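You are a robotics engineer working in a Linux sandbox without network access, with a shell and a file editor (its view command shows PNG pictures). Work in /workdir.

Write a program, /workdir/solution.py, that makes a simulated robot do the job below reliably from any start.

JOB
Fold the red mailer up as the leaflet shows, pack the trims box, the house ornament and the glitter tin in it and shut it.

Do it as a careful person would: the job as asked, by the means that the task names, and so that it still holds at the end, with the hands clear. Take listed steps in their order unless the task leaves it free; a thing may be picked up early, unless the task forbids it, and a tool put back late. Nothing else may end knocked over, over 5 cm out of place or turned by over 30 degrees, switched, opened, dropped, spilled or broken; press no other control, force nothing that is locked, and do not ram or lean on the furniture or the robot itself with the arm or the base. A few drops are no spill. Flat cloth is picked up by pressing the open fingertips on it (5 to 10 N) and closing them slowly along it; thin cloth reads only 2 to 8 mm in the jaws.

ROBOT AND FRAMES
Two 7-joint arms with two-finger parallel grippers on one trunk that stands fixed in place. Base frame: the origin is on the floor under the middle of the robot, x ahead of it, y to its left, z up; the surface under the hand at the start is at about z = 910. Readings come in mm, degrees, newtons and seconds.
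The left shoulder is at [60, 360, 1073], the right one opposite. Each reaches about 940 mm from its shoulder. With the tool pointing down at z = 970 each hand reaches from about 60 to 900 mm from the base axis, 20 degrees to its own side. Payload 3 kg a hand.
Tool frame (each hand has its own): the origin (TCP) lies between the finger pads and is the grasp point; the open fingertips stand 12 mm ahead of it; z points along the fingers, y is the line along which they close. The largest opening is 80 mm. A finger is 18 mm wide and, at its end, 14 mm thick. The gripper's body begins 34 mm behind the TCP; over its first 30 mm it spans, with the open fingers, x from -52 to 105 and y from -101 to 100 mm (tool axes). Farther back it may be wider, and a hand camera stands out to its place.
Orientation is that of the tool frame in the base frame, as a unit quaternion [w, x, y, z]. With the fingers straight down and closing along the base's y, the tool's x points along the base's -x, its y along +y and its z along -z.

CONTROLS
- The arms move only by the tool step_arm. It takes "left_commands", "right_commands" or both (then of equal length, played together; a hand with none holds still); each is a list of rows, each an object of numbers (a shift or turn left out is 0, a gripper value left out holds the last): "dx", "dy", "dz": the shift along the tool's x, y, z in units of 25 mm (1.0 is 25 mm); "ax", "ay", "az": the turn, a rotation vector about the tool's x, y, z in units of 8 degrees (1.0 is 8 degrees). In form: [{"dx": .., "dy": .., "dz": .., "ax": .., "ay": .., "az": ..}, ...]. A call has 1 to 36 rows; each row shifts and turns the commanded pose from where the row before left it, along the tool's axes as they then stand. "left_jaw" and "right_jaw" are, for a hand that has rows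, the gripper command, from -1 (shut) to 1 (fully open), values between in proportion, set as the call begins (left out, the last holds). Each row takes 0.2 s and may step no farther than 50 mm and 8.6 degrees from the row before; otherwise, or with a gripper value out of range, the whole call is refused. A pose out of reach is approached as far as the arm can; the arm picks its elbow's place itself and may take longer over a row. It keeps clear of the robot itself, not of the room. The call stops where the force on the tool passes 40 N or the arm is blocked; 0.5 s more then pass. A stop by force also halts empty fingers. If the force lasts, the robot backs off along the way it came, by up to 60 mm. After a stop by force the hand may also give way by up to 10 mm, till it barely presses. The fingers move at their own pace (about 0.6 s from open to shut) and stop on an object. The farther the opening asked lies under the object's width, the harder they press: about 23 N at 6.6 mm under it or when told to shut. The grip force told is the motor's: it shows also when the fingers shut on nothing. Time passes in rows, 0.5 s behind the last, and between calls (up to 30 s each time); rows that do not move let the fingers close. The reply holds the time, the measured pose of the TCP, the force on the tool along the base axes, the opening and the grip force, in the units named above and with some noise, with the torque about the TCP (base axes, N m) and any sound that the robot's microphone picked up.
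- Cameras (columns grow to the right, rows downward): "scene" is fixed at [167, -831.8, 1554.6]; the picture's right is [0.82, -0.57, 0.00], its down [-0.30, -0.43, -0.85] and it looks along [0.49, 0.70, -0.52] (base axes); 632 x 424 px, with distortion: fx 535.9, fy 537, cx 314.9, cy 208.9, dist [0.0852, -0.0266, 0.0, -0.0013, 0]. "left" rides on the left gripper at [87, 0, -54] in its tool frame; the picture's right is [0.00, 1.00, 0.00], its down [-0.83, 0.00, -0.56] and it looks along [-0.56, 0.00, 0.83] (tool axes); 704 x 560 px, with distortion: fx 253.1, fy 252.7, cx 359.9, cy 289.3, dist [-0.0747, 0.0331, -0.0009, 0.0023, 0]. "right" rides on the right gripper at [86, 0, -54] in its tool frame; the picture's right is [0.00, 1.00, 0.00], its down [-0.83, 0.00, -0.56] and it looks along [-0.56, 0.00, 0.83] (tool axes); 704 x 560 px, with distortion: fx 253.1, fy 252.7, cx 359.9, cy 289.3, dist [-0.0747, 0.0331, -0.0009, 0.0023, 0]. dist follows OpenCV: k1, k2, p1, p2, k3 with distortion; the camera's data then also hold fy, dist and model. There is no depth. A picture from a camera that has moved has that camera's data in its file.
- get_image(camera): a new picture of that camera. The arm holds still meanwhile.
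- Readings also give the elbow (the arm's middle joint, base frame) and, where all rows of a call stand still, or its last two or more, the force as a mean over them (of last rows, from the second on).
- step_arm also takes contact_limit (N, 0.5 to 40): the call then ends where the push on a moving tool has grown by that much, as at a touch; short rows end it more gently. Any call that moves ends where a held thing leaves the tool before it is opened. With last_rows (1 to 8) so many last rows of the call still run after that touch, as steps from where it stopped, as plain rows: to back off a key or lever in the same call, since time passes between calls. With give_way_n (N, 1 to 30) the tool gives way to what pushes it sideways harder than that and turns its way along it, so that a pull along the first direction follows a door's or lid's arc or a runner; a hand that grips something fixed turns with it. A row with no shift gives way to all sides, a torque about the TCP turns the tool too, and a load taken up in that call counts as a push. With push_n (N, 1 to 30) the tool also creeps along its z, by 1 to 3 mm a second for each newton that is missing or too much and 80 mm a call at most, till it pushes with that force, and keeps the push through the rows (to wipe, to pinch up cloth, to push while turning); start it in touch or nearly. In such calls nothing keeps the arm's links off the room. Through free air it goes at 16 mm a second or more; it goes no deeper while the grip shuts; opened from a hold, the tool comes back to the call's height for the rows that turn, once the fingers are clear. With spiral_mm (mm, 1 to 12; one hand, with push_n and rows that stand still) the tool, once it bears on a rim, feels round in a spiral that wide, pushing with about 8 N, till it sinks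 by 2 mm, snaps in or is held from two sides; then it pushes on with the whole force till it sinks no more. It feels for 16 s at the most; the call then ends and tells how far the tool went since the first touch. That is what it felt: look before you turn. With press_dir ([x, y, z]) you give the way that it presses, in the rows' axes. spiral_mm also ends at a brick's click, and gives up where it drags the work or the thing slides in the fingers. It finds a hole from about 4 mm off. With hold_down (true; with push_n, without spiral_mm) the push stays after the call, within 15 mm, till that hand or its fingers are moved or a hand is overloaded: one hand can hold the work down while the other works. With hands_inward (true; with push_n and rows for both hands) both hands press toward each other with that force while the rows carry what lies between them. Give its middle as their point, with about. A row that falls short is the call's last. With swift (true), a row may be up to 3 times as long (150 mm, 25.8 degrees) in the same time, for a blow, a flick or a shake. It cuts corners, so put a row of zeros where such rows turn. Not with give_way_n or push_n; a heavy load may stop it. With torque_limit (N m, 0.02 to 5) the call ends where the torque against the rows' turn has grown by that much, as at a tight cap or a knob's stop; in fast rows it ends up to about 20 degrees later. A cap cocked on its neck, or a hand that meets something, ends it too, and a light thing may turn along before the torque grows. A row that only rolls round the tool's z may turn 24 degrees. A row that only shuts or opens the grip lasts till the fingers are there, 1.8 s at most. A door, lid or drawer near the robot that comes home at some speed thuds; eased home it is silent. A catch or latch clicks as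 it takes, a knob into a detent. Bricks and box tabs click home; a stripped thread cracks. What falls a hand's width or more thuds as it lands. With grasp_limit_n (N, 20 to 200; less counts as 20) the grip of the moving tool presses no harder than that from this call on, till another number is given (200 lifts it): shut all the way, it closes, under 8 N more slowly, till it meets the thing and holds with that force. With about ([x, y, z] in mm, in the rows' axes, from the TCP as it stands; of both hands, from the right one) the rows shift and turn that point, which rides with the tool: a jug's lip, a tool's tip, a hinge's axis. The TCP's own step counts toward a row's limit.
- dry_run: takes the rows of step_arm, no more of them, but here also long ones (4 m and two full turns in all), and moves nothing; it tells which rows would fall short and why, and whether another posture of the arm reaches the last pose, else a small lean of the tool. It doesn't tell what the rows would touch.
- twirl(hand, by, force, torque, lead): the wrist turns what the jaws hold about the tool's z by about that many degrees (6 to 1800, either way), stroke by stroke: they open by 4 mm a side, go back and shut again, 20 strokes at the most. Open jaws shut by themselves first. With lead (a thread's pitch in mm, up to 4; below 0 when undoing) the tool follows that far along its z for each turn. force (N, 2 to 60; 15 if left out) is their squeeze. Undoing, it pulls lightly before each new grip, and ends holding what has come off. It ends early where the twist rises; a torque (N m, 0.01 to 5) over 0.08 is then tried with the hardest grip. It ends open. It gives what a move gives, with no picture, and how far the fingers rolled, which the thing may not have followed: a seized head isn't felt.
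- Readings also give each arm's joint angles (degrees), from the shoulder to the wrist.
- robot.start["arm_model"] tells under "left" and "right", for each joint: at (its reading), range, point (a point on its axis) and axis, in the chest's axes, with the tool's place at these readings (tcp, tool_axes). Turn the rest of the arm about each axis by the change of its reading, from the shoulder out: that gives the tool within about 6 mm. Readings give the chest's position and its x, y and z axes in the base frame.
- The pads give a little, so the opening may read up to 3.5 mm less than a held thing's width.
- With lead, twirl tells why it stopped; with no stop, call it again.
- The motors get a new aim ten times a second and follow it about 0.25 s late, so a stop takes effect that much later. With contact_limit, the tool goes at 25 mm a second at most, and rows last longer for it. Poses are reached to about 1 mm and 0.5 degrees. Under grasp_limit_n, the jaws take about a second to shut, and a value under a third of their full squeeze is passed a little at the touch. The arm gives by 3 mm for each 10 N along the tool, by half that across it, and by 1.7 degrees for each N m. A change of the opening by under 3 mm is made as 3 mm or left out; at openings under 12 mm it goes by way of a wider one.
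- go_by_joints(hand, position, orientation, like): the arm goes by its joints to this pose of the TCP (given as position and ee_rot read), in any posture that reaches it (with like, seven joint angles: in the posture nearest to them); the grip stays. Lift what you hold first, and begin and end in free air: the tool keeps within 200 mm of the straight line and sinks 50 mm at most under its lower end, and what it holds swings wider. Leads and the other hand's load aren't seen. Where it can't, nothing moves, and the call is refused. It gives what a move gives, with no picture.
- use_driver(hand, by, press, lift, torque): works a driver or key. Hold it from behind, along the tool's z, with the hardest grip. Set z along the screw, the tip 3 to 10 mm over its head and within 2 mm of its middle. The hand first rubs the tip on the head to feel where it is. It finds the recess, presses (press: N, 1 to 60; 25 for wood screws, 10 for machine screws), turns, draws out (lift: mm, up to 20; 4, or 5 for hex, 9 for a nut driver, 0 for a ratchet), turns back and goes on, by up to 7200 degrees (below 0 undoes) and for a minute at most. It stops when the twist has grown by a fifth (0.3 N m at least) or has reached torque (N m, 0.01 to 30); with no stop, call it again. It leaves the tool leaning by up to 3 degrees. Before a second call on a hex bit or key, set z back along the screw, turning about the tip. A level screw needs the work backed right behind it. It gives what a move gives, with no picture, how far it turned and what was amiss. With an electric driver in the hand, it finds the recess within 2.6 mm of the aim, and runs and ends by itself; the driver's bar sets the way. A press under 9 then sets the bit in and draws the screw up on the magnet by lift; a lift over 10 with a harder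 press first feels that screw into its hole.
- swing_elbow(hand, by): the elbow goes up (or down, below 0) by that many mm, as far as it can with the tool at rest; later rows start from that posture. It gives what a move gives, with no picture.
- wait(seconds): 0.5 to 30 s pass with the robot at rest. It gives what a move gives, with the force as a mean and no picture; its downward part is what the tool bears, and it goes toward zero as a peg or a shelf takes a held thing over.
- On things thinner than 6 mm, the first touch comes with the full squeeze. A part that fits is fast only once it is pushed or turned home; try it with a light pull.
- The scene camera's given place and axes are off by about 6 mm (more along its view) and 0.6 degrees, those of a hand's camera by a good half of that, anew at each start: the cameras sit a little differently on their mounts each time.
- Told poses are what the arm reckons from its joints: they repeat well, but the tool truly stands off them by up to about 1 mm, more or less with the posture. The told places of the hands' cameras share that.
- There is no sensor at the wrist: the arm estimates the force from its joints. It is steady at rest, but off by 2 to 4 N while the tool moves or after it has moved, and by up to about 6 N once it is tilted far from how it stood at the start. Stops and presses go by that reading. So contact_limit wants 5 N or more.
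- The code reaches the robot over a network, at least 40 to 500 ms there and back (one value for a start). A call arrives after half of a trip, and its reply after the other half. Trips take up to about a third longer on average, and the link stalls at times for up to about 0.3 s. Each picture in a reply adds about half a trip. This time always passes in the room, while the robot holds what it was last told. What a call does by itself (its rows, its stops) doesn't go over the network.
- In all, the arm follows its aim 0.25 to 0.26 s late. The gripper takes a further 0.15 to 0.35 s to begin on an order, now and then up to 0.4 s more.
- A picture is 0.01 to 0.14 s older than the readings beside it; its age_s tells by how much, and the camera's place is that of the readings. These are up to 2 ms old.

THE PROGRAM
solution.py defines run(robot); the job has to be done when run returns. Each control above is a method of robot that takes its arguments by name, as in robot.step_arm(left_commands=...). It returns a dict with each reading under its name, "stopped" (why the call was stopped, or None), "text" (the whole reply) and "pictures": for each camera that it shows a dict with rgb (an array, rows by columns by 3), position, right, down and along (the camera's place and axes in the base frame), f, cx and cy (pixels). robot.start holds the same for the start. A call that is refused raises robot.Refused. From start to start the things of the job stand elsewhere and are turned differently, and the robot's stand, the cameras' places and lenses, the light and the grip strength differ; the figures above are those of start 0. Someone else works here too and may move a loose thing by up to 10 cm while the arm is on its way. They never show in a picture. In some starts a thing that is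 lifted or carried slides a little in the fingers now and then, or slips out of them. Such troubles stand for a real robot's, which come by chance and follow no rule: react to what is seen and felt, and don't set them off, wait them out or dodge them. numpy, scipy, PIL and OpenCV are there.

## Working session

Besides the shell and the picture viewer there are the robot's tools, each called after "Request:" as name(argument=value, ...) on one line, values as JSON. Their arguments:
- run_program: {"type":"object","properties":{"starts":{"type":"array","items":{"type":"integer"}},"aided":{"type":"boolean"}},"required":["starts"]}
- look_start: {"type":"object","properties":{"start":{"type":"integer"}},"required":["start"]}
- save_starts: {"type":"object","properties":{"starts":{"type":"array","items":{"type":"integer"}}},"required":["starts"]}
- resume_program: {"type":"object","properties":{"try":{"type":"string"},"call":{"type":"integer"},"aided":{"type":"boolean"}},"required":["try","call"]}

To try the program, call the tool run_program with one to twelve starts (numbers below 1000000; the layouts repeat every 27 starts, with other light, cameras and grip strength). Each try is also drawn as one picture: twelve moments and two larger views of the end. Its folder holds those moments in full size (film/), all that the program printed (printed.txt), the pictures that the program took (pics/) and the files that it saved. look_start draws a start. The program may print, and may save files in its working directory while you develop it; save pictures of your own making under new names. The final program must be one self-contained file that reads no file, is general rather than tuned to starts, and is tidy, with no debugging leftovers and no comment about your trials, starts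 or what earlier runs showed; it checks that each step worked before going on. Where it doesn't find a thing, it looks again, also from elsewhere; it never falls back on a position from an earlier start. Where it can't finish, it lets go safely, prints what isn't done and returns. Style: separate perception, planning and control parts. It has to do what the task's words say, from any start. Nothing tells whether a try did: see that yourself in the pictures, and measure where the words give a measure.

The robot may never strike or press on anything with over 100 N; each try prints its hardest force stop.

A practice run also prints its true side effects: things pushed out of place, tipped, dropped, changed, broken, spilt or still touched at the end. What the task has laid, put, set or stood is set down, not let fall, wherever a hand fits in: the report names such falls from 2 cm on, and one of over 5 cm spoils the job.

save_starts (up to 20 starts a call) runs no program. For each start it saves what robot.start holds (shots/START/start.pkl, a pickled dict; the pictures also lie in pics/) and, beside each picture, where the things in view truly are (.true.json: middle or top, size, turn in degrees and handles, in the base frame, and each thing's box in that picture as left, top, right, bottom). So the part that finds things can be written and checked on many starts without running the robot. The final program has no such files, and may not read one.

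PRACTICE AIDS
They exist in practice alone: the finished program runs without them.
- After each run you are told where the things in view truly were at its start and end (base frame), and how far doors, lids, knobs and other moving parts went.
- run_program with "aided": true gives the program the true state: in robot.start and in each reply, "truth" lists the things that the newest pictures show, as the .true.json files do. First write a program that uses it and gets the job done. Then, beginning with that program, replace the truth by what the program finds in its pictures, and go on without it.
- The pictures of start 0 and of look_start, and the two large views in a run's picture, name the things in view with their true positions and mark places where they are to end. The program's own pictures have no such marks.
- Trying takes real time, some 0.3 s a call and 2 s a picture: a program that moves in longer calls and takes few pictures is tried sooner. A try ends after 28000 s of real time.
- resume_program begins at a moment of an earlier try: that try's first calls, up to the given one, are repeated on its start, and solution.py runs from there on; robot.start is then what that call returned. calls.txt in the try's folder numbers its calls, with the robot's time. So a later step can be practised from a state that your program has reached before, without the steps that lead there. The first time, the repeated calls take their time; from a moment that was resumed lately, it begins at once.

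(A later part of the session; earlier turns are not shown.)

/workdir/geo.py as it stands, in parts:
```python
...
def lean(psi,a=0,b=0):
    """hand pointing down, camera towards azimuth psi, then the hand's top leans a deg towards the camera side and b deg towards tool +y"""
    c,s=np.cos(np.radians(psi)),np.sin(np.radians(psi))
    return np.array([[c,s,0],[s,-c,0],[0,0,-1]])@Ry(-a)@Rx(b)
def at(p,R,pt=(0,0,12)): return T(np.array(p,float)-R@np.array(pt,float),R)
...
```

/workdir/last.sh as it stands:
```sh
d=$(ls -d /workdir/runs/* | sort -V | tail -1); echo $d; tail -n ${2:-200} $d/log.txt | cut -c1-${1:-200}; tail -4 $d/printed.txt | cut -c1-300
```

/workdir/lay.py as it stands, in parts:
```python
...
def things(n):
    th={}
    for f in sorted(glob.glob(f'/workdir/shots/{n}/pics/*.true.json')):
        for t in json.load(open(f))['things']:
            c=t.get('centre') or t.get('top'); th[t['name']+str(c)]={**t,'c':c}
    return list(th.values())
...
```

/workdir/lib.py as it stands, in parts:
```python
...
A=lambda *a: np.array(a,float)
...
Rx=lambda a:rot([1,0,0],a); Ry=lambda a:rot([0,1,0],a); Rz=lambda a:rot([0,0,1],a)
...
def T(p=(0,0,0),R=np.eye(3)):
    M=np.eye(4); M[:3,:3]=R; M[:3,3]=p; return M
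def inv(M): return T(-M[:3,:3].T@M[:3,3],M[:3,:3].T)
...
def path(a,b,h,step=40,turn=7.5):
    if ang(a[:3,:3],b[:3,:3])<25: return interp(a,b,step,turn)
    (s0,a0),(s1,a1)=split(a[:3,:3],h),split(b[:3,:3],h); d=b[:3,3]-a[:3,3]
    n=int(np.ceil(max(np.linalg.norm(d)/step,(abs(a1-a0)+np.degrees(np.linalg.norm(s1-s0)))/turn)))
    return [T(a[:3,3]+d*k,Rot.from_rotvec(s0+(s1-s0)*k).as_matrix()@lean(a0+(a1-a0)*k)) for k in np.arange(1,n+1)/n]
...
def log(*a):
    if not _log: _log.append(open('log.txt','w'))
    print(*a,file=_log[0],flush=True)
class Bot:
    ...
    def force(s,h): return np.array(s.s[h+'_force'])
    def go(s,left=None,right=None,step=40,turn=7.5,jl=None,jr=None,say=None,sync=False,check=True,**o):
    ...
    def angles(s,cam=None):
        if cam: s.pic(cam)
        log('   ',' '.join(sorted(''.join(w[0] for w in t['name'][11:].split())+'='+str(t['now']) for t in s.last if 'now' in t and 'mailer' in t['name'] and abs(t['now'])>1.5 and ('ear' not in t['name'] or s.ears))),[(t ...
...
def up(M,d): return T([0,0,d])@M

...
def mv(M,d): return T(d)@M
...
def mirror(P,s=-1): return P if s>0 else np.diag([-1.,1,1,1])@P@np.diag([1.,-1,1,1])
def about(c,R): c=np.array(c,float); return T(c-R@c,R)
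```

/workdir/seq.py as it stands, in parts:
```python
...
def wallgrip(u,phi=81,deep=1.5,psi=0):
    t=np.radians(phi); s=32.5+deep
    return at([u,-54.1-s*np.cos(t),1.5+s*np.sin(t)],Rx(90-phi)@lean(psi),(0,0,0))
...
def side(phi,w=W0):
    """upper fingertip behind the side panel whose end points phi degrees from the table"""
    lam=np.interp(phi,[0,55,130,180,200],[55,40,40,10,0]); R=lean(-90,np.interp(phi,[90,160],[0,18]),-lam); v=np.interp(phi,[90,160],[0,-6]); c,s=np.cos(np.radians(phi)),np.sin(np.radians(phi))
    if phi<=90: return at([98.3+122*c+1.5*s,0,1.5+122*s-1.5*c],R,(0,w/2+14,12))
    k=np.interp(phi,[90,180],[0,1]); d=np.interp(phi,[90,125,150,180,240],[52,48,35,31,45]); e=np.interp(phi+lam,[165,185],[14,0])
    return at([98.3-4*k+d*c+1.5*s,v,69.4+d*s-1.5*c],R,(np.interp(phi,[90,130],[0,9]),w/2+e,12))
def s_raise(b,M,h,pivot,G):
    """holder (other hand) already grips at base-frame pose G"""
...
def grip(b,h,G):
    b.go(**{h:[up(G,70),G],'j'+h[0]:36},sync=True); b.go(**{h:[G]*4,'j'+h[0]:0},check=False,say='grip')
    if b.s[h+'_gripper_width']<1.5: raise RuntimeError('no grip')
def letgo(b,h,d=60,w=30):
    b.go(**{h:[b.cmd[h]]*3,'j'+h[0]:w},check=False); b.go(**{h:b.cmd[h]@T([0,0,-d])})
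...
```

```bash
cd /workdir; bash last.sh 220
```

```text
/workdir/runs/065_start2
#3 t=304.4 grip l p[482.3 154.1 945.4] e[0.7 0.3 0.1] 0.4 F[-3.1  1.4  1.1] w2.8 
#7 t=311.0 roll l p[ 479.9  174.4 1003.4] e[1.  0.7 0.6] 0.2 F[-4.3  0.2 -1.7] w2.8 
    bw=77.5 fw=72.6 lbe=70.1 lfe=70.5 low=5.2 lwt=2.7 rfe=72.0 [([543.0, 126.0, 974.0], -82.0, 21)]
#10 t=314.1 under r p[ 578.7 -123.4  998.6] e[ 0.1 -1.3 -0.7] 0.1 F[-0.1  2.1  1.1] w49.9 
#12 t=318.5 unroll l p[482.1 154.2 946.1] e[0.5 0.4 0.8] 0.3 F[-0.9 -0.1  2.2] w2.8 r p[ 571.9  -70.9 1004.5] e[ 0.6 -1.2 -1.1] 0.3 F[-0.6  0.8  0.7] w49.7 
    bw=74.4 fw=83.6 lbe=70.1 lfe=70.5 rbe=77.9 rfe=83.2 riw=6.5 row=58.4 rwt=7.3 [([545.0, 118.0, 912.0], -81.0, 0)]
#14 t=321.3 90 r p[ 564.3  -20.1 1016.9] e[ 0.2 -1.3 -0.7] 0.3 F[1.2 0.2 1. ] w49.7 
    bw=74.3 fw=83.7 lbe=70.1 lfe=70.5 rbe=87.4 rfe=88.4 riw=6.3 row=83.9 rwt=7.0 [([545.0, 118.0, 912.0], -82.0, 0)]
    bw=74.5 fw=83.7 lbe=70.1 lfe=70.5 rfe=76.5 [([545.0, 117.0, 912.0], -82.0, 0)]
    lbe=70.1 lfe=70.5 llw=11.5 [([545.0, 117.0, 911.0], -82.0, 0)]
== wrap 24
#27 t=341.6 grip r p[494.8  63.9 945.3] e[ 0.6 -0.5 -0. ] 0.1 F[2.  1.1 1.3] w2.8 
#31 t=350.3 roll r p[498.   42.6 965.5] e[ 0.9 -1.  -0.3] 0.4 F[-0.2  1.   1. ] w2.8 
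    bw=75.6 fw=82.9 lfe=70.5 rbe=71.9 rfe=72.1 row=30.4 [([547.0, 107.0, 955.0], -82.0, 26)]
#34 t=353.5 under l p[ 512.3  350.8 1001.6] e[ 0.2 -0.1 -0.6] 0.2 F[-2.7  2.  -0.7] w49.7 
#36 t=357.9 unroll l p[ 518.5  303.8 1005. ] e[-0.2 -0.2 -0.6] 0.2 F[-4.7  2.1 -1.1] w49.5 r p[495.2  63.1 945.3] e[ 1.  -1.3 -0. ] 0.5 F[ 0.2 -0.9  4.8] w2.8 
    bw=72.9 fw=83.4 lfe=83.1 liw=6.9 llw=11.5 low=58.6 lwt=7.8 rbe=71.9 rfe=72.0 row=29.2 [([546.0, 117.0, 912.0], -82.0, 0)]
#38 t=364.1 160 l p[534.3 210.7 996.6] e[0.1 0.6 0.6] 0.4 F[0.  2.5 2.5] w49.7 
    bw=72.9 fw=83.6 lfe=90.0 liw=14.5 llw=11.5 low=90.4 lwt=58.6 rbe=71.9 rfe=72.3 row=29.1 [([546.0, 116.0, 911.0], -82.0, 0)]
#40 t=365.9 upright r p[498.4  63.3 945.4] e[ 0.4 -1.6 -0.1] 0.5 F[ 0.5 -1.2  4.4] w2.8 
    bw=73.0 fw=89.6 lfe=89.9 liw=12.0 llw=11.5 low=90.3 lwt=61.4 rbe=71.9 rfe=70.4 row=9.9 [([546.0, 116.0, 911.0], -82.0, 0)]
    bw=73.0 fw=85.9 lbe=96.8 lfe=89.7 liw=10.5 llw=11.5 low=90.2 lwt=63.2 rbe=71.9 rfe=71.3 row=21.3 [([546.0, 116.0, 911.0], -82.0, 0)]
== lid 44
#46 t=374.2 behind r p[ 638.4   82.9 1145.2] e[ 5.  -1.1 17.2] 2.9 F[ 7.7  3.5 25.1] w80.0 
    bw=73.0 fw=85.4 l=-2.4 lbe=93.5 lfe=89.3 liw=9.0 llw=11.5 low=88.7 lwt=65.8 [([546.0, 115.0, 912.0], -82.0, 0)]
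#49 t=378.1 lid r p[ 566.4   72.9 1128.9] e[ 1.6 -1.4  0.9] 0.5 F[-0.3  1.3  3.7] w80.0 
    bw=67.9 fw=85.4 l=7.9 lbe=92.0 lfe=89.3 liw=8.7 llw=11.5 low=88.8 lwt=66.0 tf=66.1 [([546.0, 115.0, 911.0], -82.0, 0)]
    bw=67.9 fw=85.4 l=7.9 lbe=92.0 lfe=89.3 liw=8.7 llw=11.5 low=88.8 lwt=66.0 tf=66.1 [([546.0, 115.0, 911.0], -82.0, 0)]
#53 t=384.7 236 l p[530.4 208.1 958.2] e[-0.5 -1.2  0.3] 0.3 F[-1.6 -0.5  5.2] w49.9 
    bw=67.8 fw=85.2 l=7.7 lbe=88.8 lfe=89.3 liw=90.0 llw=11.5 low=88.5 lwt=60.4 tf=67.5 [([545.0, 115.0, 911.0], -82.0, 0)]
    bw=67.9 fw=85.1 l=7.5 lbe=88.7 lfe=89.2 liw=88.2 llw=11.5 low=88.4 lwt=58.3 tf=67.7 [([545.0, 115.0, 911.0], -82.0, 0)]
    bw=67.9 fw=85.1 l=6.2 lbe=89.0 lfe=89.3 liw=99.3 llw=11.5 low=88.9 lwt=55.9 tf=68.5 [([544.0, 118.0, 912.0], -84.0, 0)]
    bw=67.9 fw=85.1 l=5.1 lbe=89.2 lfe=89.4 liw=109.6 llw=11.5 low=89.3 lwt=52.1 tf=68.8 [([543.0, 121.0, 912.0], -84.0, 0)]
#57 t=391.9 pinch l p[529.1 211.2 958.5] e[-0.7  0.4 -0.5] 0.4 F[-1.5 -2.8  0.5] w16.8 
    bw=67.8 fw=85.1 l=5.1 lbe=89.3 lfe=89.5 liw=116.0 llw=11.5 low=89.7 lwt=51.1 tf=69.0 [([543.0, 120.0, 912.0], -84.0, 0)]
#59 t=395.8 pinch l p[529.  211.6 958.7] e[-0.8  0.8 -0.3] 0.2 F[-2.3  1.1  1.6] w18.2 
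    bw=67.7 fw=85.1 l=3.8 lbe=89.4 lfe=89.5 liw=116.5 llw=11.5 low=89.7 lwt=48.5 tf=69.1 [([543.0, 121.0, 911.0], -85.0, 0)]
#61 t=399.7 pinch l p[529.2 212.6 959.2] e[-0.6  1.8  0.2] 0.5 F[-2.7 -0.1  4.2] w17.9 
    bw=67.7 fw=85.0 l=3.8 lbe=89.4 lfe=89.5 liw=116.5 llw=11.5 low=89.7 lwt=48.5 tf=69.0 [([543.0, 122.0, 911.0], -85.0, 0)]
#63 t=403.8 pinch l p[529.2 212.3 959.4] e[-0.6  1.5  0.4] 0.8 F[-4.   0.9  2.4] w18.9 
    bw=67.7 fw=84.9 l=2.8 lbe=89.3 lfe=89.5 liw=116.0 llw=11.6 low=89.7 lwt=47.5 tf=69.0 [([542.0, 122.0, 912.0], -86.0, 0)]
#65 t=407.8 pinch l p[528.9 212.6 959.6] e[-0.9  1.8  0.6] 0.9 F[-1.9 -0.8 -0.6] w17.7 
    bw=67.8 fw=84.9 l=2.8 lbe=89.4 lfe=89.5 liw=116.9 llw=11.6 low=89.8 lwt=48.0 tf=69.3 [([544.0, 122.0, 912.0], -86.0, 0)]
#67 t=411.8 pinch l p[529.7 212.7 960.1] e[-0.1  1.9  1.1] 0.6 F[-2.8  1.3  3.7] w18.2 
    bw=67.7 fw=84.8 l=2.6 lbe=89.4 lfe=89.5 liw=116.2 llw=11.6 low=89.7 lwt=48.1 tf=69.2 [([544.0, 122.0, 911.0], -86.0, 0)]
#69 t=415.4 pinch l p[529.3 212.  960.3] e[-0.5  1.2  1.3] 0.6 F[-0.5  0.7  0.7] w18.2 
    bw=67.7 fw=84.7 l=2.9 lbe=89.3 lfe=89.5 liw=115.8 llw=11.6 low=89.7 lwt=48.4 tf=69.2 [([545.0, 121.0, 911.0], -86.0, 0)]
#71 t=419.8 pinch l p[529.5 212.3 960.7] e[-0.3  1.5  1.7] 0.9 F[-2.9  0.4  0.3] w18.9 
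    bw=67.7 fw=84.7 l=3.1 lbe=89.3 lfe=89.5 liw=116.0 llw=11.6 low=89.7 lwt=47.2 tf=69.1 [([545.0, 122.0, 912.0], -86.0, 0)]
#73 t=422.9 press l p[530.2 211.4 957.1] e[0.4 0.6 5.1] 0.4 F[-3.8  3.5 13.9] w25.3 
    bw=67.8 fw=84.7 l=2.1 lbe=89.7 lfe=89.4 liw=110.6 llw=11.6 low=89.6 lwt=46.7 tf=69.1 [([544.0, 123.0, 911.0], -87.0, 0)]
#74 t=424.5 press l p[530.2 211.3 956.7] e[ 0.4  0.5 10.7] 0.3 F[-7.2  3.9 28.7] w25.8 
    bw=67.7 fw=84.6 l=2.4 lbe=89.8 lfe=89.4 liw=108.0 llw=11.6 low=89.5 lwt=49.5 tf=68.9 [([544.0, 123.0, 911.0], -87.0, 0)]
#75 t=426.0 ease l p[530.1 211.5 956.6] e[0.3 0.7 3.6] 0.2 F[-3.2  1.4 12.8] w25.8 
    bw=67.7 fw=84.6 l=2.2 lbe=89.1 lfe=89.4 liw=106.9 llw=11.6 low=89.2 lwt=50.8 tf=68.9 [([544.0, 123.0, 911.0], -87.0, 0)]
    bw=67.7 fw=84.6 l=2.3 lbe=89.1 lfe=89.4 liw=106.9 llw=11.6 low=89.2 lwt=50.8 tf=68.9 [([544.0, 123.0, 911.0], -87.0, 0)]
```

```bash
cd /workdir
cat lay.py; python3 - <<'E'
from lay import things
import numpy as np
for n in range(27):
    Tt=things(n); d={}
    for t in (Tt.values() if isinstance(Tt,dict) else Tt):
        if 'mailer ' in t['name'] : continue
        d.setdefault(t['name'],[]).append(t)
    g=d.get('blue window gable'); e=g[0]['centre'][0]-79 if g else None
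    print(n,e,' | '.join(k[:9]+':'+' '.join('(%d,%d)'%((t.get('centre') or t.get('top'))[0]-(e or 0),(t.get('centre') or t.get('top'))[1]) for t in v)+('%d'%v[0]['yaw'] if k=='red mailer' else '') for k,v in sorted(d.items()) if k not in('window wall','red door gable','blue window gable','wall holder')))
E
```

```text
import json,glob,numpy as np,cv2
from geo import PAN
def things(n):
    th={}
    for f in sorted(glob.glob(f'/workdir/shots/{n}/pics/*.true.json')):
        for t in json.load(open(f))['things']:
            c=t.get('centre') or t.get('top'); th[t['name']+str(c)]={**t,'c':c}
    return list(th.values())
if __name__=='__main__':
    for t in things(15):
        if 'mailer ' not in t['name']: print({a:b for a,b in t.items() if a not in('box','c')})
    ims=[]
    for n in range(27):
        im=np.full((250,330,3),255,np.uint8); pr=lambda P:np.c_[(560-np.array(P)[:,1])*.29,(1150-np.array(P)[:,0])*.29].astype(np.int32)
        for t in things(n):
            a=np.radians(t.get('yaw',0)); R=np.array([[np.cos(a),np.sin(a)],[-np.sin(a),np.cos(a)]])
            if t['name']=='red mailer':
                for v in PAN.values(): cv2.polylines(im,[pr(np.array(v[3])@R+t['c'][:2])],True,(0,0,220))
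                yaw=t['yaw']
            elif 'mailer' not in t['name']:
                s=t['size']; P=np.array([(-1,-1),(1,-1),(1,1),(-1,1)])*np.array(s[:2])/2
                col=(0,160,0) if t['name'] in('trims box','house ornament','glitter tin') else (200,0,0) if s[2]>25 else (0,0,0)
                cv2.polylines(im,[pr(P@R+t['c'][:2])],True,col)
                if 'blue window' in t['name']: e=t['c'][0]-79; cv2.polylines(im,[pr([(e,-600),(e,600)])],False,(128,128,128)); cv2.polylines(im,[pr([(e+600,-600),(e+600,600)])],False,(128,128,128))
        cv2.putText(im,f'{n} {yaw}',(2,12),0,.45,(0,0,0)); cv2.rectangle(im,(0,0),(329,249),(200,200,200)); ims.append(im)
    from mont import mont; mont(ims[:15],'view/a.png',5); mont(ims[15:],'view/b.png',4)
0 402.0 glitter t:(71,-224) | house orn:(78,-78) | red maile:(191,109)-66 | snowy tre:(166,-360) (113,-307) | trims box:(267,-227)
1 None dishwashe:(670,310) | glitter t:(602,-238) | house orn:(814,-134) | red maile:(615,42)-70 | snowy tre:(615,-407) | trims box:(830,-233)
2 452.0 glitter t:(188,-185) | house orn:(48,-160) | red maile:(178,126)-92 | snowy tre:(113,-257) (166,-310) | trims box:(346,-95)
3 452.0 glitter t:(342,-245) | house orn:(159,-285) | red maile:(92,33)-87 | snowy tre:(113,-357) (166,-410) | trims box:(349,-124)
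4 502.0 glitter t:(223,-208) | house orn:(96,-211) | red maile:(134,121)-96 | snowy tre:(113,-307) | trims box:(297,-124)
5 452.0 glitter t:(185,-220) | house orn:(79,-139) | red maile:(232,62)21 | snowy tre:(113,-307) (166,-360) | trims box:(293,-137)
6 452.0 glitter t:(418,-53) | house orn:(154,-186) | red maile:(155,73)34 | snowy tre:(113,-307) (166,-360) | trims box:(282,-160)
7 None dishwashe:(620,360) (635,420) | glitter t:(800,-138) | house orn:(511,-281) | red maile:(662,98)-70 | snowy tre:(565,-357) | trims box:(624,-204)
8 502.0 glitter t:(157,-187) | house orn:(63,-229) | red maile:(90,110)-81 | snowy tre:(113,-307) (166,-360) | trims box:(311,-120)
9 452.0 glitter t:(351,-163) | house orn:(241,-179) | red maile:(105,134)-87 | snowy tre:(113,-257) | trims box:(354,-61)
10 502.0 glitter t:(178,-134) | house orn:(74,-144) | red maile:(142,163)-100 | snowy tre:(113,-257) (166,-310) | trims box:(273,-152)
11 452.0 glitter t:(25,35) | house orn:(90,-161) | red maile:(192,201)-108 | snowy tre:(113,-257) (166,-310) | trims box:(304,-109)
12 452.0 glitter t:(366,-93) | house orn:(84,-158) | red maile:(173,159)-101 | snowy tre:(113,-257) (166,-310) | trims box:(211,-142)
13 502.0 glitter t:(220,-197) | house orn:(84,-210) | red maile:(163,127)-57 | snowy tre:(113,-307) | trims box:(307,-215)
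14 452.0 glitter t:(179,-259) | house orn:(74,-265) | red maile:(165,52)-106 | snowy tre:(113,-357) (166,-410) | trims box:(285,-217)
15 552.0 church ba:(-114,-533) | glitter t:(219,-134) | house orn:(110,-224) | red maile:(176,101)65 | snowy tre:(113,-307) (166,-360) | trims box:(301,-226)
16 None glitter t:(749,-239) | house orn:(515,-197) | red maile:(607,12)-52 | snowy tre:(515,-407) (568,-460) | trims box:(613,-273)
17 402.0 dishwashe:(168,360) | glitter t:(236,-145) | house orn:(109,-226) | red maile:(265,75)-53 | snowy tre:(113,-357) (166,-410) | trims box:(231,-287)
18 452.0 glitter t:(209,-161) | house orn:(48,-110) | red maile:(125,135)-74 | snowy tre:(113,-257) (166,-310) | trims box:(299,-64)
19 452.0 glitter t:(149,-102) | house orn:(121,-214) | red maile:(237,215)-141 | snowy tre:(113,-307) (166,-360) | trims box:(296,-203)
20 452.0 glitter t:(158,-235) | house orn:(51,-93) | red maile:(131,140)-72 | snowy tre:(113,-307) (166,-360) | trims box:(287,-169)
21 502.0 glitter t:(154,-157) | house orn:(72,-223) | red maile:(140,96)-112 | snowy tre:(113,-307) (166,-360) | trims box:(274,-183)
22 None glitter t:(609,-327) | house orn:(531,-289) | red maile:(647,-16)2 | snowy tre:(565,-407) | trims box:(730,-216)
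23 452.0 glitter t:(108,-164) | house orn:(62,-57) | red maile:(176,181)-97 | snowy tre:(166,-310) (113,-257) | trims box:(313,-148)
24 502.0 glitter t:(170,-57) | house orn:(75,-154) | red maile:(180,165)37 | snowy tre:(113,-257) | trims box:(315,-158)
25 452.0 dishwashe:(168,460) | glitter t:(244,-150) | house orn:(148,-149) | red maile:(80,155)-90 | snowy tre:(113,-257) (166,-310) | trims box:(340,-54)
26 None glitter t:(701,-198) | house orn:(493,-201) | red maile:(614,129)-149 | snowy tre:(515,-357) (568,-410) | trims box:(603,-234)
```

View /workdir/runs/065_start2/film.png

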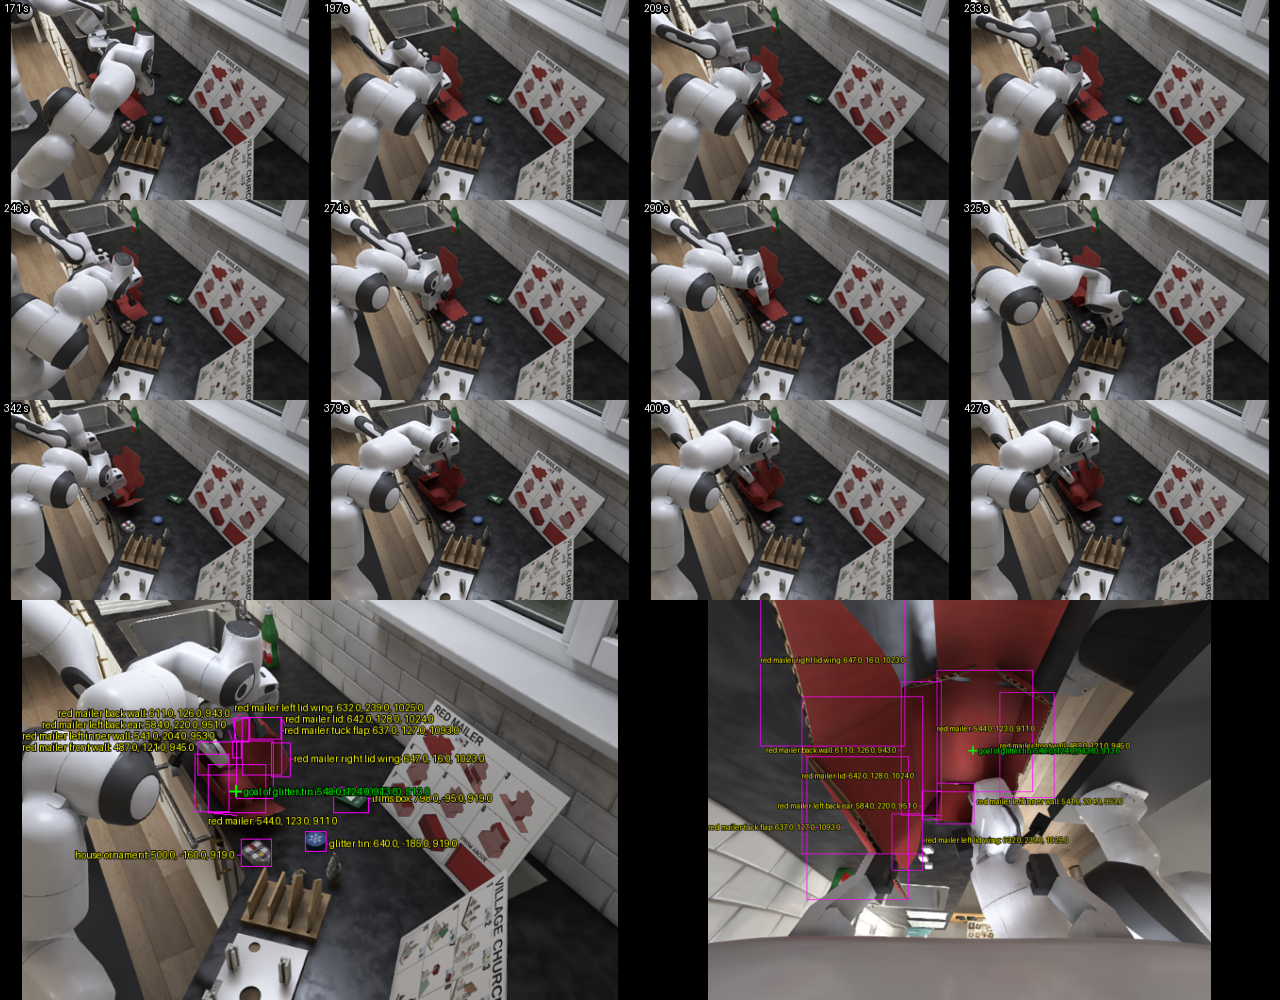

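```bash
cd /workdir; cat >> seq.py <<'E'
def lidtop(v,u=45): return at([u,v,200],lean(0,10),(0,-40,12))
def s_wrap(b,M,h):
    s=1 if h=='right' else -1; P=lambda X:M@mirror(X,s); go=lambda X,**k:b.go(**{h:X},**k); J=lambda w,h=h:{'j'+h[0]:w}
    go([P(side(t)) for t in np.r_[164:237:4]],say='236'); b.angles()
    X=lambda w,z=49:P(at([100.5-w/2,-2,z],lean(-90,18),(0,0,0)))
    for w in(38,28): go([X(w)]*3,**J(w),check=False); b.angles()
def s_lock(b,M,h):
    s=1 if h=='right' else -1; P=lambda X:M@mirror(X,s); go=lambda X,**k:b.go(**{h:X},**k); J=lambda w,h=h:{'j'+h[0]:w}; wd=lambda:b.s[h+'_gripper_width']
    X=lambda w,z=49:P(at([100.5-w/2,-2,z],lean(-90,18),(0,0,0)))
    go([X(14)]*3,**J(18),check=False); b.angles()
    for i in range(5):
        go([X(11)]*4,**J(7.5),check=False,say='pinch'); b.angles()
        if wd()<9.7: break
        go([X(11)]*2,**J(wd()+5),check=False)
    z=42
    while z>28:
        go([X(11,z)]*3,check=False,say='press'); b.angles(); f=b.force(h)[2]
        if f>22: break
        z-=min(6,(27-f)/2.2)
    go([X(11,43)]*3,check=False,say='ease'); b.angles()
def s_side1(b,M):
    L=lambda X:M@mirror(X); U=M[:3,0]
    G=M@wallgrip(45,84); grip(b,'right',G); s_raise(b,M,'left',239,G)
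    b.go(right=M@about([0,-54.1,1.5],Rx(-6))@inv(M)@G,step=3,say='upright'); b.angles()
    b.go(left=[L(side(t)) for t in np.r_[68:160:4,160]],say='160'); b.angles()
    letgo(b,'right',w=20); b.go(right=M@mv(lidtop(40),A(50,-40,70)),jr=80); b.angles('right'); s_wrap(b,M,'left'); log('== lid',b.n)
    b.go(right=[M@up(lidtop(180),55),M@lidtop(180)],jr=80,say='behind'); b.angles('right')
    b.go(right=M@lidtop(54),step=10,say='lid'); b.angles('right'); b.angles('scene')
    s_lock(b,M,'left'); b.angles('right')
    letgo(b,'left'); b.go(right=[M@lidtop(75),M@up(lidtop(75),55)]); b.angles('right')
E
cat > solution.py <<'E'
import sys; sys.path.insert(0,'/workdir')
from seq import *
def run(robot):
    b=Bot(robot); b.ears=True; M=T([545,117.3,910],Rz(-82))
    b.go(left=mv(b.cmd['left'],-M[:3,0]*100+A(0,0,30)))
    s_side1(b,M)
E
python3 mock.py /workdir/runs/064_start2/st080.pkl
```

```text
call 16 right BAD rows [4, 5] [ 33.  63.   3.  13.   7. 100. -63.] [ 690.2   90.2 1121.8]
call 17 right BAD rows [0, 1, 2, 3] [ 35.  99.   1.   6.  24. 160. -40.] [ 565.4   72.6 1121.8]
call 26 right BAD rows [0, 1, 2] [ 34.  89.  -2.   6.  23. 152. -44.] [ 586.2   75.5 1176.8]
ok 26 calls
```

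Request:
resume_program(try="064_start2", call=173, aided=true)

```text
start 2: the program crashed; ended at 349 s after 29 calls; force stops 0; side effects: mailer left side is still touched; mailer left inner is still touched; picture: runs/066_start2/film.png
truly, at the start (base frame, mm): red mailer middle [630.0, 126.0, 911.0], turned -92.0 degrees; trims box middle [798.0, -95.0, 919.0], turned 25.0 degrees; red mailer inside top [634.0, 126.0, 913.0], turned -92.0 degrees; house ornament middle [500.0, -160.0, 919.0], turned -166.0 degrees; glitter tin middle [640.0, -185.0, 919.0], turned -36.0 degrees; red door gable middle [502.0, -350.0, 975.0], turned -135.0 degrees; window wall middle [442.0, -290.0, 949.0], turned -135.0 degrees; window wall middle [472.0, -320.0, 949.0], turned -135.0 degrees; snowy tree middle [565.0, -257.0, 957.0], turned -90.0 degrees; blue window gable middle [531.0, -380.0, 975.0], turned -135.0 degrees; red mailer left front ear middle [546.0, 248.0, 911.0], turned to -0.0 degrees (shut 90.0, open 0.0); red mailer front wall middle [542.0, 129.0, 911.0], turned to 0.0 degrees (shut 90.0, open 0.0); snowy tree middle [618.0, -310.0, 957.0], turned -90.0 degrees; red mailer left outer wall middle [633.0, 259.0, 911.0], turned to -0.0 degrees (shut 90.0, open 0.0); wall holder middle [487.0, -335.0, 919.0], turned -135.0 degrees; red mailer left wall top middle [634.0, 296.0, 911.0], turned to 0.0 degrees (shut 90.0, open 0.0)
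truly, at the end (base frame, mm): red mailer middle [542.0, 117.0, 912.0], turned -82.0 degrees; trims box middle [798.0, -95.0, 919.0], turned 25.0 degrees; red mailer inside top [546.0, 118.0, 913.0], turned -82.0 degrees; house ornament middle [500.0, -160.0, 919.0], turned -167.0 degrees; glitter tin middle [640.0, -185.0, 919.0], turned -36.0 degrees; red mailer left inner wall middle [532.0, 194.0, 955.0], turned to 101.5 degrees (shut 90.0, open 0.0); red mailer left outer wall middle [529.0, 215.0, 946.0], turned to 89.0 degrees (shut 90.0, open 0.0); red mailer left wall top middle [529.0, 213.0, 982.0], turned to 49.8 degrees (shut 90.0, open 0.0); red mailer left front ear middle [498.0, 207.0, 945.0], turned to 89.4 degrees (shut 90.0, open 0.0); red mailer left back ear middle [569.0, 217.0, 950.0], turned to 89.1 degrees (shut 90.0, open 0.0); red mailer front wall middle [487.0, 109.0, 945.0], turned to 86.8 degrees (shut 90.0, open 0.0); red mailer back wall middle [605.0, 126.0, 944.0], turned to 73.5 degrees (shut 90.0, open 0.0); red mailer left lid wing middle [610.0, 239.0, 1028.0], turned to 11.5 degrees (shut 90.0, open 0.0); red mailer lid middle [630.0, 129.0, 1027.0], turned to -0.6 degrees (shut 90.0, open 0.0); red mailer right front ear middle [523.0, 11.0, 945.0], turned to 71.7 degrees (shut 90.0, open 0.0); red mailer right back ear middle [597.0, 21.0, 949.0], turned to 71.8 degrees (shut 90.0, open 0.0)
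truly, parts that move: red mailer left front ear turns from 90 (shut) to 0 (open) degrees: -0 at the start, -0 to 90 on the way, 89.4 at the end; red mailer front wall turns from 90 (shut) to 0 (open) degrees: 0 at the start, 0 to 89.9 on the way, 86.8 at the end; red mailer left outer wall turns from 90 (shut) to 0 (open) degrees: -0 at the start, -0 to 90.3 on the way, 89 at the end; red mailer left wall top turns from 90 (shut) to 0 (open) degrees: 0 at the start, -0.1 to 62.8 on the way, 49.8 at the end; red mailer left back ear turns from 90 (shut) to 0 (open) degrees: 70.2 at the start, 70.2 to 95.6 on the way, 89.1 at the end; red mailer right lid wing turns from 90 (shut) to 0 (open) degrees: -0.9 at the start, -0.9 to -0.9 on the way, -0.9 at the end; red mailer right front ear turns from 90 (shut) to 0 (open) degrees: 72 at the start, 71.7 to 72 on the way, 71.7 at the end; red mailer left lid wing turns from 90 (shut) to 0 (open) degrees: 11.4 at the start, 11.4 to 11.5 on the way, 11.5 at the end
Traceback (most recent call last):
  File "solution.py", line 6, in run
    s_side1(b,M)
    ~~~~~~~^^^^^
  File "/workdir/seq.py", line 246, in s_side1
    b.go(right=[M@up(lidtop(180),55),M@lidtop(180)],jr=80,say='behind'); b.angles('right')
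    ~~~~^^^^^^^^^^^^^^^^^^^^^^^^^^^^^^^^^^^^^^^^^^^^^^^^^^^^^^^^^^^^^^^
  File "/workdir/lib.py", line 60, in go
    if d['text']!='every row is in reach': raise RuntimeError('reach')
                                           ^^^^^^^^^^^^^^^^^^^^^^^^^^^
RuntimeError: reach
```

```bash
cd /workdir; bash last.sh 220
```

```text
/workdir/runs/066_start2
#5 t=309.1 grip r p[494.3  64.4 945.2] e[ 0.1 -0.3 -0.1] 0.2 F[0.6 0.7 1. ] w2.8 
#9 t=317.8 roll r p[ 496.7   44.7 1003. ] e[-0.3 -0.2  0.2] 0.3 F[0.2 2.2 0.5] w2.8 
    bw=77.5 fw=72.1 lfe=70.6 rbe=72.0 rfe=71.8 riw=2.5 row=5.8 rwt=2.8 [([544.0, 109.0, 974.0], -82.0, 21)]
#12 t=320.9 under l p[ 510.6  356.6 1000. ] e[-0.8 -0.1  0.7] 0.1 F[-1.6  0.8  0.9] w49.9 
#14 t=325.3 unroll l p[ 518.5  304.6 1006.5] e[-0.2  0.3  0.9] 0.5 F[-4.4  3.1 -1.6] w49.7 r p[494.5  64.4 946. ] e[ 0.3 -0.3  0.7] 0.3 F[0.9 1.1 2. ] w2.8 
    bw=73.3 fw=83.0 lbe=77.6 lfe=83.0 liw=6.6 llw=11.4 low=59.2 lwt=7.3 rbe=72.0 rfe=71.8 [([546.0, 117.0, 912.0], -83.0, 1)]
#16 t=327.1 upright r p[497.6  65.5 946.1] e[-0.1  0.3  0.6] 0.1 F[ 0.   1.1 -0.1] w2.8 
    bw=73.2 fw=89.4 lbe=78.1 lfe=86.9 liw=5.7 llw=11.4 low=60.4 lwt=6.3 rbe=72.0 rfe=71.8 [([545.0, 118.0, 912.0], -82.0, 0)]
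#18 t=333.2 160 l p[533.7 211.7 998.1] e[-0.5  1.3  2.1] 0.3 F[-1.3  1.4  2.9] w49.9 
    bw=73.2 fw=89.9 lbe=95.1 lfe=90.0 liw=14.1 llw=11.5 low=90.3 lwt=56.9 rbe=72.0 rfe=71.8 [([544.0, 117.0, 912.0], -82.0, 0)]
    bw=73.2 fw=87.9 lbe=94.0 lfe=89.4 liw=9.6 llw=11.5 low=89.3 lwt=62.7 rbe=71.9 [([544.0, 116.0, 911.0], -81.0, 0)]
#26 t=345.2 236 l p[530.6 208.7 960.2] e[-0.3 -0.9  2.3] 0.6 F[-1.8 -2.5  6.4] w50.1 
    bw=73.4 fw=87.0 lbe=90.6 lfe=89.4 liw=94.0 llw=11.5 low=89.3 lwt=54.4 rfe=71.8 [([544.0, 116.0, 911.0], -81.0, 0)]
    bw=73.5 fw=86.8 lbe=89.0 lfe=89.3 liw=93.2 llw=11.5 low=88.7 lwt=52.5 rbe=71.8 rfe=71.7 [([543.0, 115.0, 912.0], -82.0, 0)]
    bw=73.5 fw=86.8 lbe=89.1 lfe=89.4 liw=100.7 llw=11.5 low=89.0 lwt=50.5 rbe=71.8 rfe=71.7 [([542.0, 117.0, 912.0], -82.0, 0)]
== lid 28
DRY behind right hand would fall short: row 5 (row 5: the arm is stretched; short by 18.0 mm and 0.0 degrees; another posture of the arm reaches the last pose)
  File "/workdir/lib.py", line 60, in go
    if d['text']!='every row is in reach': raise RuntimeError('reach')
                                           ^^^^^^^^^^^^^^^^^^^^^^^^^^^
RuntimeError: reach
```

```bash
cd /workdir; cat >> seq.py <<'E'
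def lidtop(w,u=35): return at([u,55.6+206/np.tan(np.radians(w)),207],lean(-90,28),(9,0,12))
def s_side1(b,M,h):
    s=1 if h=='right' else -1; o='left' if s>0 else 'right'; P=lambda X:M@mirror(X,s); Q=lambda X:M@mirror(X,-s); U=M[:3,0]*s; oth=lambda X,**k:b.go(**{o:X},**k)
    G=Q(wallgrip(45,84)); grip(b,o,G); s_raise(b,M,h,239,G)
    oth(M@about([0,-54.1,1.5],Rx(-6))@inv(M)@G,step=3,say='upright'); b.angles()
    b.go(**{h:[P(side(t)) for t in np.r_[68:160:4,160]]},say='160'); b.angles()
    letgo(b,o,w=20); oth([mv(b.cmd[o],-U*40+A(0,0,170)),Q(mv(lidtop(90),A(30,-40,70)))],**{'j'+o[0]:0}); b.angles(o); s_wrap(b,M,h); log('== lid',b.n)
    w=b.tr['red mailer back wall']['now']-8
    oth([Q(up(lidtop(w),50)),Q(lidtop(w))],say='behind'); b.angles(o)
    oth(Q(lidtop(90.5)),step=10,say='lid'); b.angles(o); b.angles('scene')
    s_lock(b,M,h); b.angles(o)
    letgo(b,h); oth([Q(lidtop(86)),Q(up(lidtop(86),55))]); b.angles(o)
E
cat > solution.py <<'E'
import sys; sys.path.insert(0,'/workdir')
from seq import *
def run(robot):
    b=Bot(robot); b.ears=True; M=T([545,117.3,910],Rz(-82)); b.tr.setdefault('red mailer back wall',{'now':74})
    s_side1(b,M,'right')
E
python3 mock.py /workdir/runs/064_start2/st080.pkl
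```

```text
ok 25 calls
```

Request:
resume_program(try="064_start2", call=173, aided=true)

```text
start 2: the program ran to its end; ended at 388 s after 55 calls; force stops 0; side effects: none; picture: runs/067_start2/film.png
truly, at the start (base frame, mm): red mailer middle [630.0, 126.0, 911.0], turned -92.0 degrees; trims box middle [798.0, -95.0, 919.0], turned 25.0 degrees; red mailer inside top [634.0, 126.0, 913.0], turned -92.0 degrees; house ornament middle [500.0, -160.0, 919.0], turned -166.0 degrees; glitter tin middle [640.0, -185.0, 919.0], turned -36.0 degrees; red door gable middle [502.0, -350.0, 975.0], turned -135.0 degrees; window wall middle [442.0, -290.0, 949.0], turned -135.0 degrees; window wall middle [472.0, -320.0, 949.0], turned -135.0 degrees; snowy tree middle [565.0, -257.0, 957.0], turned -90.0 degrees; blue window gable middle [531.0, -380.0, 975.0], turned -135.0 degrees; red mailer left front ear middle [546.0, 248.0, 911.0], turned to -0.0 degrees (shut 90.0, open 0.0); red mailer front wall middle [542.0, 129.0, 911.0], turned to 0.0 degrees (shut 90.0, open 0.0); snowy tree middle [618.0, -310.0, 957.0], turned -90.0 degrees; red mailer left outer wall middle [633.0, 259.0, 911.0], turned to -0.0 degrees (shut 90.0, open 0.0); wall holder middle [487.0, -335.0, 919.0], turned -135.0 degrees; red mailer left wall top middle [634.0, 296.0, 911.0], turned to 0.0 degrees (shut 90.0, open 0.0)
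truly, at the end (base frame, mm): red mailer middle [523.0, 119.0, 911.0], turned -82.0 degrees; trims box middle [798.0, -95.0, 919.0], turned 25.0 degrees; red mailer inside top [527.0, 120.0, 913.0], turned -82.0 degrees; house ornament middle [500.0, -160.0, 919.0], turned -167.0 degrees; glitter tin middle [640.0, -185.0, 919.0], turned -36.0 degrees; red mailer right inner wall middle [538.0, 11.0, 979.0], turned to 73.1 degrees (shut 90.0, open 0.0); red mailer right wall top middle [543.0, -21.0, 967.0], turned to 41.9 degrees (shut 90.0, open 0.0); red mailer right lid wing middle [594.0, 16.0, 1031.0], turned to -0.9 degrees (shut 90.0, open 0.0); red mailer right back ear middle [570.0, 27.0, 946.0], turned to 82.5 degrees (shut 90.0, open 0.0); red mailer right front ear middle [503.0, 17.0, 946.0], turned to 81.2 degrees (shut 90.0, open 0.0); red mailer right outer wall middle [540.0, 0.0, 938.0], turned to 50.2 degrees (shut 90.0, open 0.0); red mailer tuck flap middle [572.0, 126.0, 1114.0], turned to 1.4 degrees (shut 90.0, open 0.0); red mailer lid middle [579.0, 127.0, 1032.0], turned to 9.1 degrees (shut 90.0, open 0.0); red mailer back wall middle [580.0, 127.0, 946.0], turned to 85.3 degrees (shut 90.0, open 0.0); red mailer front wall middle [466.0, 112.0, 945.0], turned to 83.7 degrees (shut 90.0, open 0.0); red mailer left lid wing middle [558.0, 237.0, 1031.0], turned to 11.7 degrees (shut 90.0, open 0.0)
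truly, parts that move: red mailer left front ear turns from 90 (shut) to 0 (open) degrees: -0 at the start, -0 to 70.6 on the way, 70.5 at the end; red mailer front wall turns from 90 (shut) to 0 (open) degrees: 0 at the start, 0 to 90.4 on the way, 83.7 at the end; red mailer left outer wall turns from 90 (shut) to 0 (open) degrees: -0 at the start, -0 to 6 on the way, 0.3 at the end; red mailer left wall top turns from 90 (shut) to 0 (open) degrees: 0 at the start, -0.1 to 2.9 on the way, 2.9 at the end; red mailer left back ear turns from 90 (shut) to 0 (open) degrees: 70.2 at the start, 70 to 70.2 on the way, 70 at the end; red mailer right lid wing turns from 90 (shut) to 0 (open) degrees: -0.9 at the start, -0.9 to -0.9 on the way, -0.9 at the end; red mailer right front ear turns from 90 (shut) to 0 (open) degrees: 72 at the start, 72 to 90 on the way, 81.2 at the end; red mailer left lid wing turns from 90 (shut) to 0 (open) degrees: 11.4 at the start, 11.4 to 11.7 on the way, 11.7 at the end
```

```bash
cd /workdir; bash last.sh 220
```

```text
/workdir/runs/067_start2
#3 t=304.2 grip l p[482.  154.  945.3] e[ 0.4  0.2 -0. ] 0.3 F[-3.7  1.6  2.1] w2.8 
#7 t=311.0 roll l p[ 479.3  173.5 1003. ] e[ 0.4 -0.2  0.2] 0.3 F[-4.1  0.4 -2. ] w2.8 
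    bw=77.3 fw=72.7 lbe=70.1 lfe=70.5 low=5.7 lwt=2.7 rfe=72.0 [([543.0, 126.0, 974.0], -82.0, 21)]
#10 t=314.1 under r p[ 578.7 -122.6  999. ] e[ 0.1 -0.5 -0.3] 0.2 F[-0.4  2.2  1. ] w49.9 
#12 t=318.5 unroll l p[482.7 153.9 945.7] e[1.1 0.1 0.4] 0.7 F[-1.7 -0.1  3.7] w2.8 r p[ 570.5  -70.1 1005.2] e[-0.8 -0.4 -0.4] 0.2 F[-0.8  1.1  0.4] w49.7 
    bw=74.3 fw=83.8 lbe=70.1 lfe=70.5 rbe=77.9 rfe=83.4 riw=6.6 row=58.5 rwt=7.4 [([546.0, 118.0, 912.0], -81.0, 0)]
#14 t=320.3 upright l p[485.3 154.  945.6] e[ 0.1 -0.3  0.1] 0.4 F[-2.9 -0.1  2.5] w2.8 
    bw=74.2 fw=89.8 lbe=70.1 lfe=70.5 rbe=78.3 rfe=87.1 riw=5.8 row=59.6 rwt=6.5 [([545.0, 117.0, 912.0], -81.0, 0)]
#16 t=326.5 160 r p[560.5  23.6 996.3] e[ 0.2 -1.2  0.3] 0.2 F[2.9 0.4 2.7] w49.7 
    bw=74.3 fw=90.3 lbe=70.1 lfe=70.5 rbe=95.2 rfe=90.0 riw=14.4 row=90.4 rwt=59.0 [([545.0, 118.0, 911.0], -82.0, 0)]
    bw=74.4 fw=86.9 llw=11.5 rbe=94.3 rfe=89.4 riw=8.9 row=89.2 rwt=65.9 [([544.0, 119.0, 911.0], -82.0, 0)]
#24 t=342.0 236 r p[556.3  25.5 959.8] e[-0.6  0.9  1.9] 0.4 F[-0.1  4.3  4.6] w50.1 
    bw=74.7 fw=86.4 llw=11.5 rbe=89.9 rfe=89.4 riw=93.3 row=89.0 rwt=56.9 [([545.0, 120.0, 911.0], -82.0, 0)]
    bw=74.7 fw=86.4 llw=11.5 rbe=89.0 rfe=89.3 riw=91.4 row=88.6 rwt=55.1 [([545.0, 118.0, 911.0], -82.0, 0)]
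#26 t=345.5 None r p[554.7  30.9 958.3] e[-0.4 -0.5 -0.7] 0.3 F[-0.3  1.8  0.5] w27.8 STOP stopped in row 3 (right hand): the held thing left the tool; the commanded pose is now the measured one
    bw=74.8 fw=86.3 llw=11.5 rbe=89.2 rfe=89.4 riw=101.4 row=89.1 rwt=52.7 [([544.0, 117.0, 912.0], -82.0, 0)]
== lid 26
#28 t=348.1 behind l p[ 686.6  174.4 1131.5] e[ 1.7  2.1 -0.3] 0.4 F[-1.4  0.7  0.2] w0.0 
    bw=75.1 fw=86.3 llw=11.5 rbe=89.2 rfe=89.4 riw=103.3 row=89.1 rwt=51.2 [([544.0, 117.0, 912.0], -82.0, 0)]
#31 t=352.1 lid l p[ 597.7  161.3 1131. ] e[ 2.   1.5 -0.8] 0.5 F[0.1 2.6 1.8] w0.0 
    bw=75.5 fw=86.3 l=22.5 llw=11.5 rbe=89.2 rfe=89.4 riw=103.7 row=89.2 rwt=51.1 tf=6.2 [([544.0, 117.0, 912.0], -82.0, 0)]
    bw=75.6 fw=86.3 l=22.3 llw=11.5 rbe=89.2 rfe=89.4 riw=103.7 row=89.2 rwt=51.1 tf=6.2 [([544.0, 117.0, 912.0], -82.0, 0)]
    bw=75.9 fw=86.3 l=22.2 llw=11.5 rbe=89.3 rfe=89.4 riw=111.2 row=89.5 rwt=50.4 tf=5.3 [([544.0, 114.0, 912.0], -81.0, 0)]
#35 t=356.7 pinch r p[555.9  22.3 958.5] e[-0.3 -0.6 -0.5] 0.4 F[0.3 0.9 0. ] w16.1 
    bw=76.3 fw=86.3 l=21.6 llw=11.6 rbe=89.4 rfe=89.5 riw=116.6 row=89.8 rwt=51.2 tf=4.8 [([543.0, 114.0, 912.0], -81.0, 0)]
#37 t=360.6 pinch r p[556.1  22.5 959.2] e[-0.1 -0.4  0.2] 0.4 F[0.  1.4 0. ] w12.0 
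    bw=77.2 fw=86.2 l=20.0 llw=11.6 rbe=89.9 rfe=89.9 riw=123.3 row=90.3 rwt=50.1 tf=3.9 [([541.0, 116.0, 912.0], -80.0, 0)]
#39 t=365.1 pinch r p[555.8  22.2 959.3] e[-0.4 -0.7  0.3] 0.4 F[-0.2  1.6 -0.1] w11.5 
    bw=78.1 fw=86.2 l=18.6 llw=11.7 rbe=89.9 rfe=89.9 riw=123.2 row=90.4 rwt=51.0 tf=3.4 [([540.0, 115.0, 912.0], -79.0, 0)]
#41 t=368.9 pinch r p[555.7  23.1 959.2] e[-0.5  0.2  0.2] 0.4 F[ 0.3 -0.1  1.4] w11.3 
    bw=78.7 fw=86.2 l=18.0 llw=11.7 rbe=90.0 rfe=90.0 riw=122.4 row=90.4 rwt=52.9 tf=3.3 [([540.0, 116.0, 912.0], -80.0, 0)]
#43 t=372.6 pinch r p[555.8  23.  958.6] e[-0.4  0.1 -0.4] 0.2 F[ 0.3  1.1 -0.2] w10.3 
    bw=79.2 fw=86.2 l=17.1 llw=11.7 rbe=90.0 rfe=90.0 riw=121.7 row=90.4 rwt=55.4 tf=3.0 [([540.0, 117.0, 912.0], -80.0, 0)]
#45 t=375.7 press r p[556.4  23.2 955.6] e[0.2 0.3 3.6] 0.2 F[0.4 0.6 8.2] w16.1 
    bw=84.2 fw=86.1 l=10.8 llw=11.7 rbe=89.4 rfe=89.4 riw=109.0 row=89.5 rwt=61.7 tf=1.9 [([539.0, 115.0, 911.0], -79.0, 0)]
#46 t=377.3 press r p[556.3  23.2 954.5] e[0.1 0.3 8.5] 0.2 F[ 0.1  0.6 17.2] w16.8 
    bw=84.6 fw=86.1 l=10.5 llw=11.7 rbe=89.4 rfe=89.4 riw=97.2 row=89.2 rwt=73.4 tf=1.8 [([539.0, 115.0, 912.0], -79.0, 0)]
#47 t=378.8 press r p[556.3  23.5 954. ] e[ 0.1  0.6 12.5] 0.2 F[-0.9 -0.4 24.3] w17.0 
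    bw=84.7 fw=86.1 l=10.3 llw=11.7 rbe=89.4 rfe=89.4 riw=93.0 row=89.2 rwt=77.3 tf=1.7 [([539.0, 115.0, 912.0], -79.0, 0)]
#48 t=380.4 ease r p[555.8  23.  954.2] e[-0.4  0.1  1.2] 0.4 F[1.7 2.8 3.4] w16.8 
    bw=84.7 fw=86.1 l=10.0 llw=11.7 rbe=89.4 rfe=89.4 riw=93.9 row=89.2 rwt=76.7 tf=1.6 [([538.0, 114.0, 912.0], -79.0, 0)]
    bw=84.7 fw=86.1 l=10.0 llw=11.7 rbe=89.4 rfe=89.4 riw=93.9 row=89.2 rwt=76.7 tf=1.6 [([538.0, 114.0, 912.0], -79.0, 0)]
    bw=85.3 fw=83.7 l=9.1 llw=11.7 rbe=82.5 rfe=81.2 riw=73.1 row=50.2 rwt=41.9 [([523.0, 119.0, 911.0], -82.0, 0)]
```

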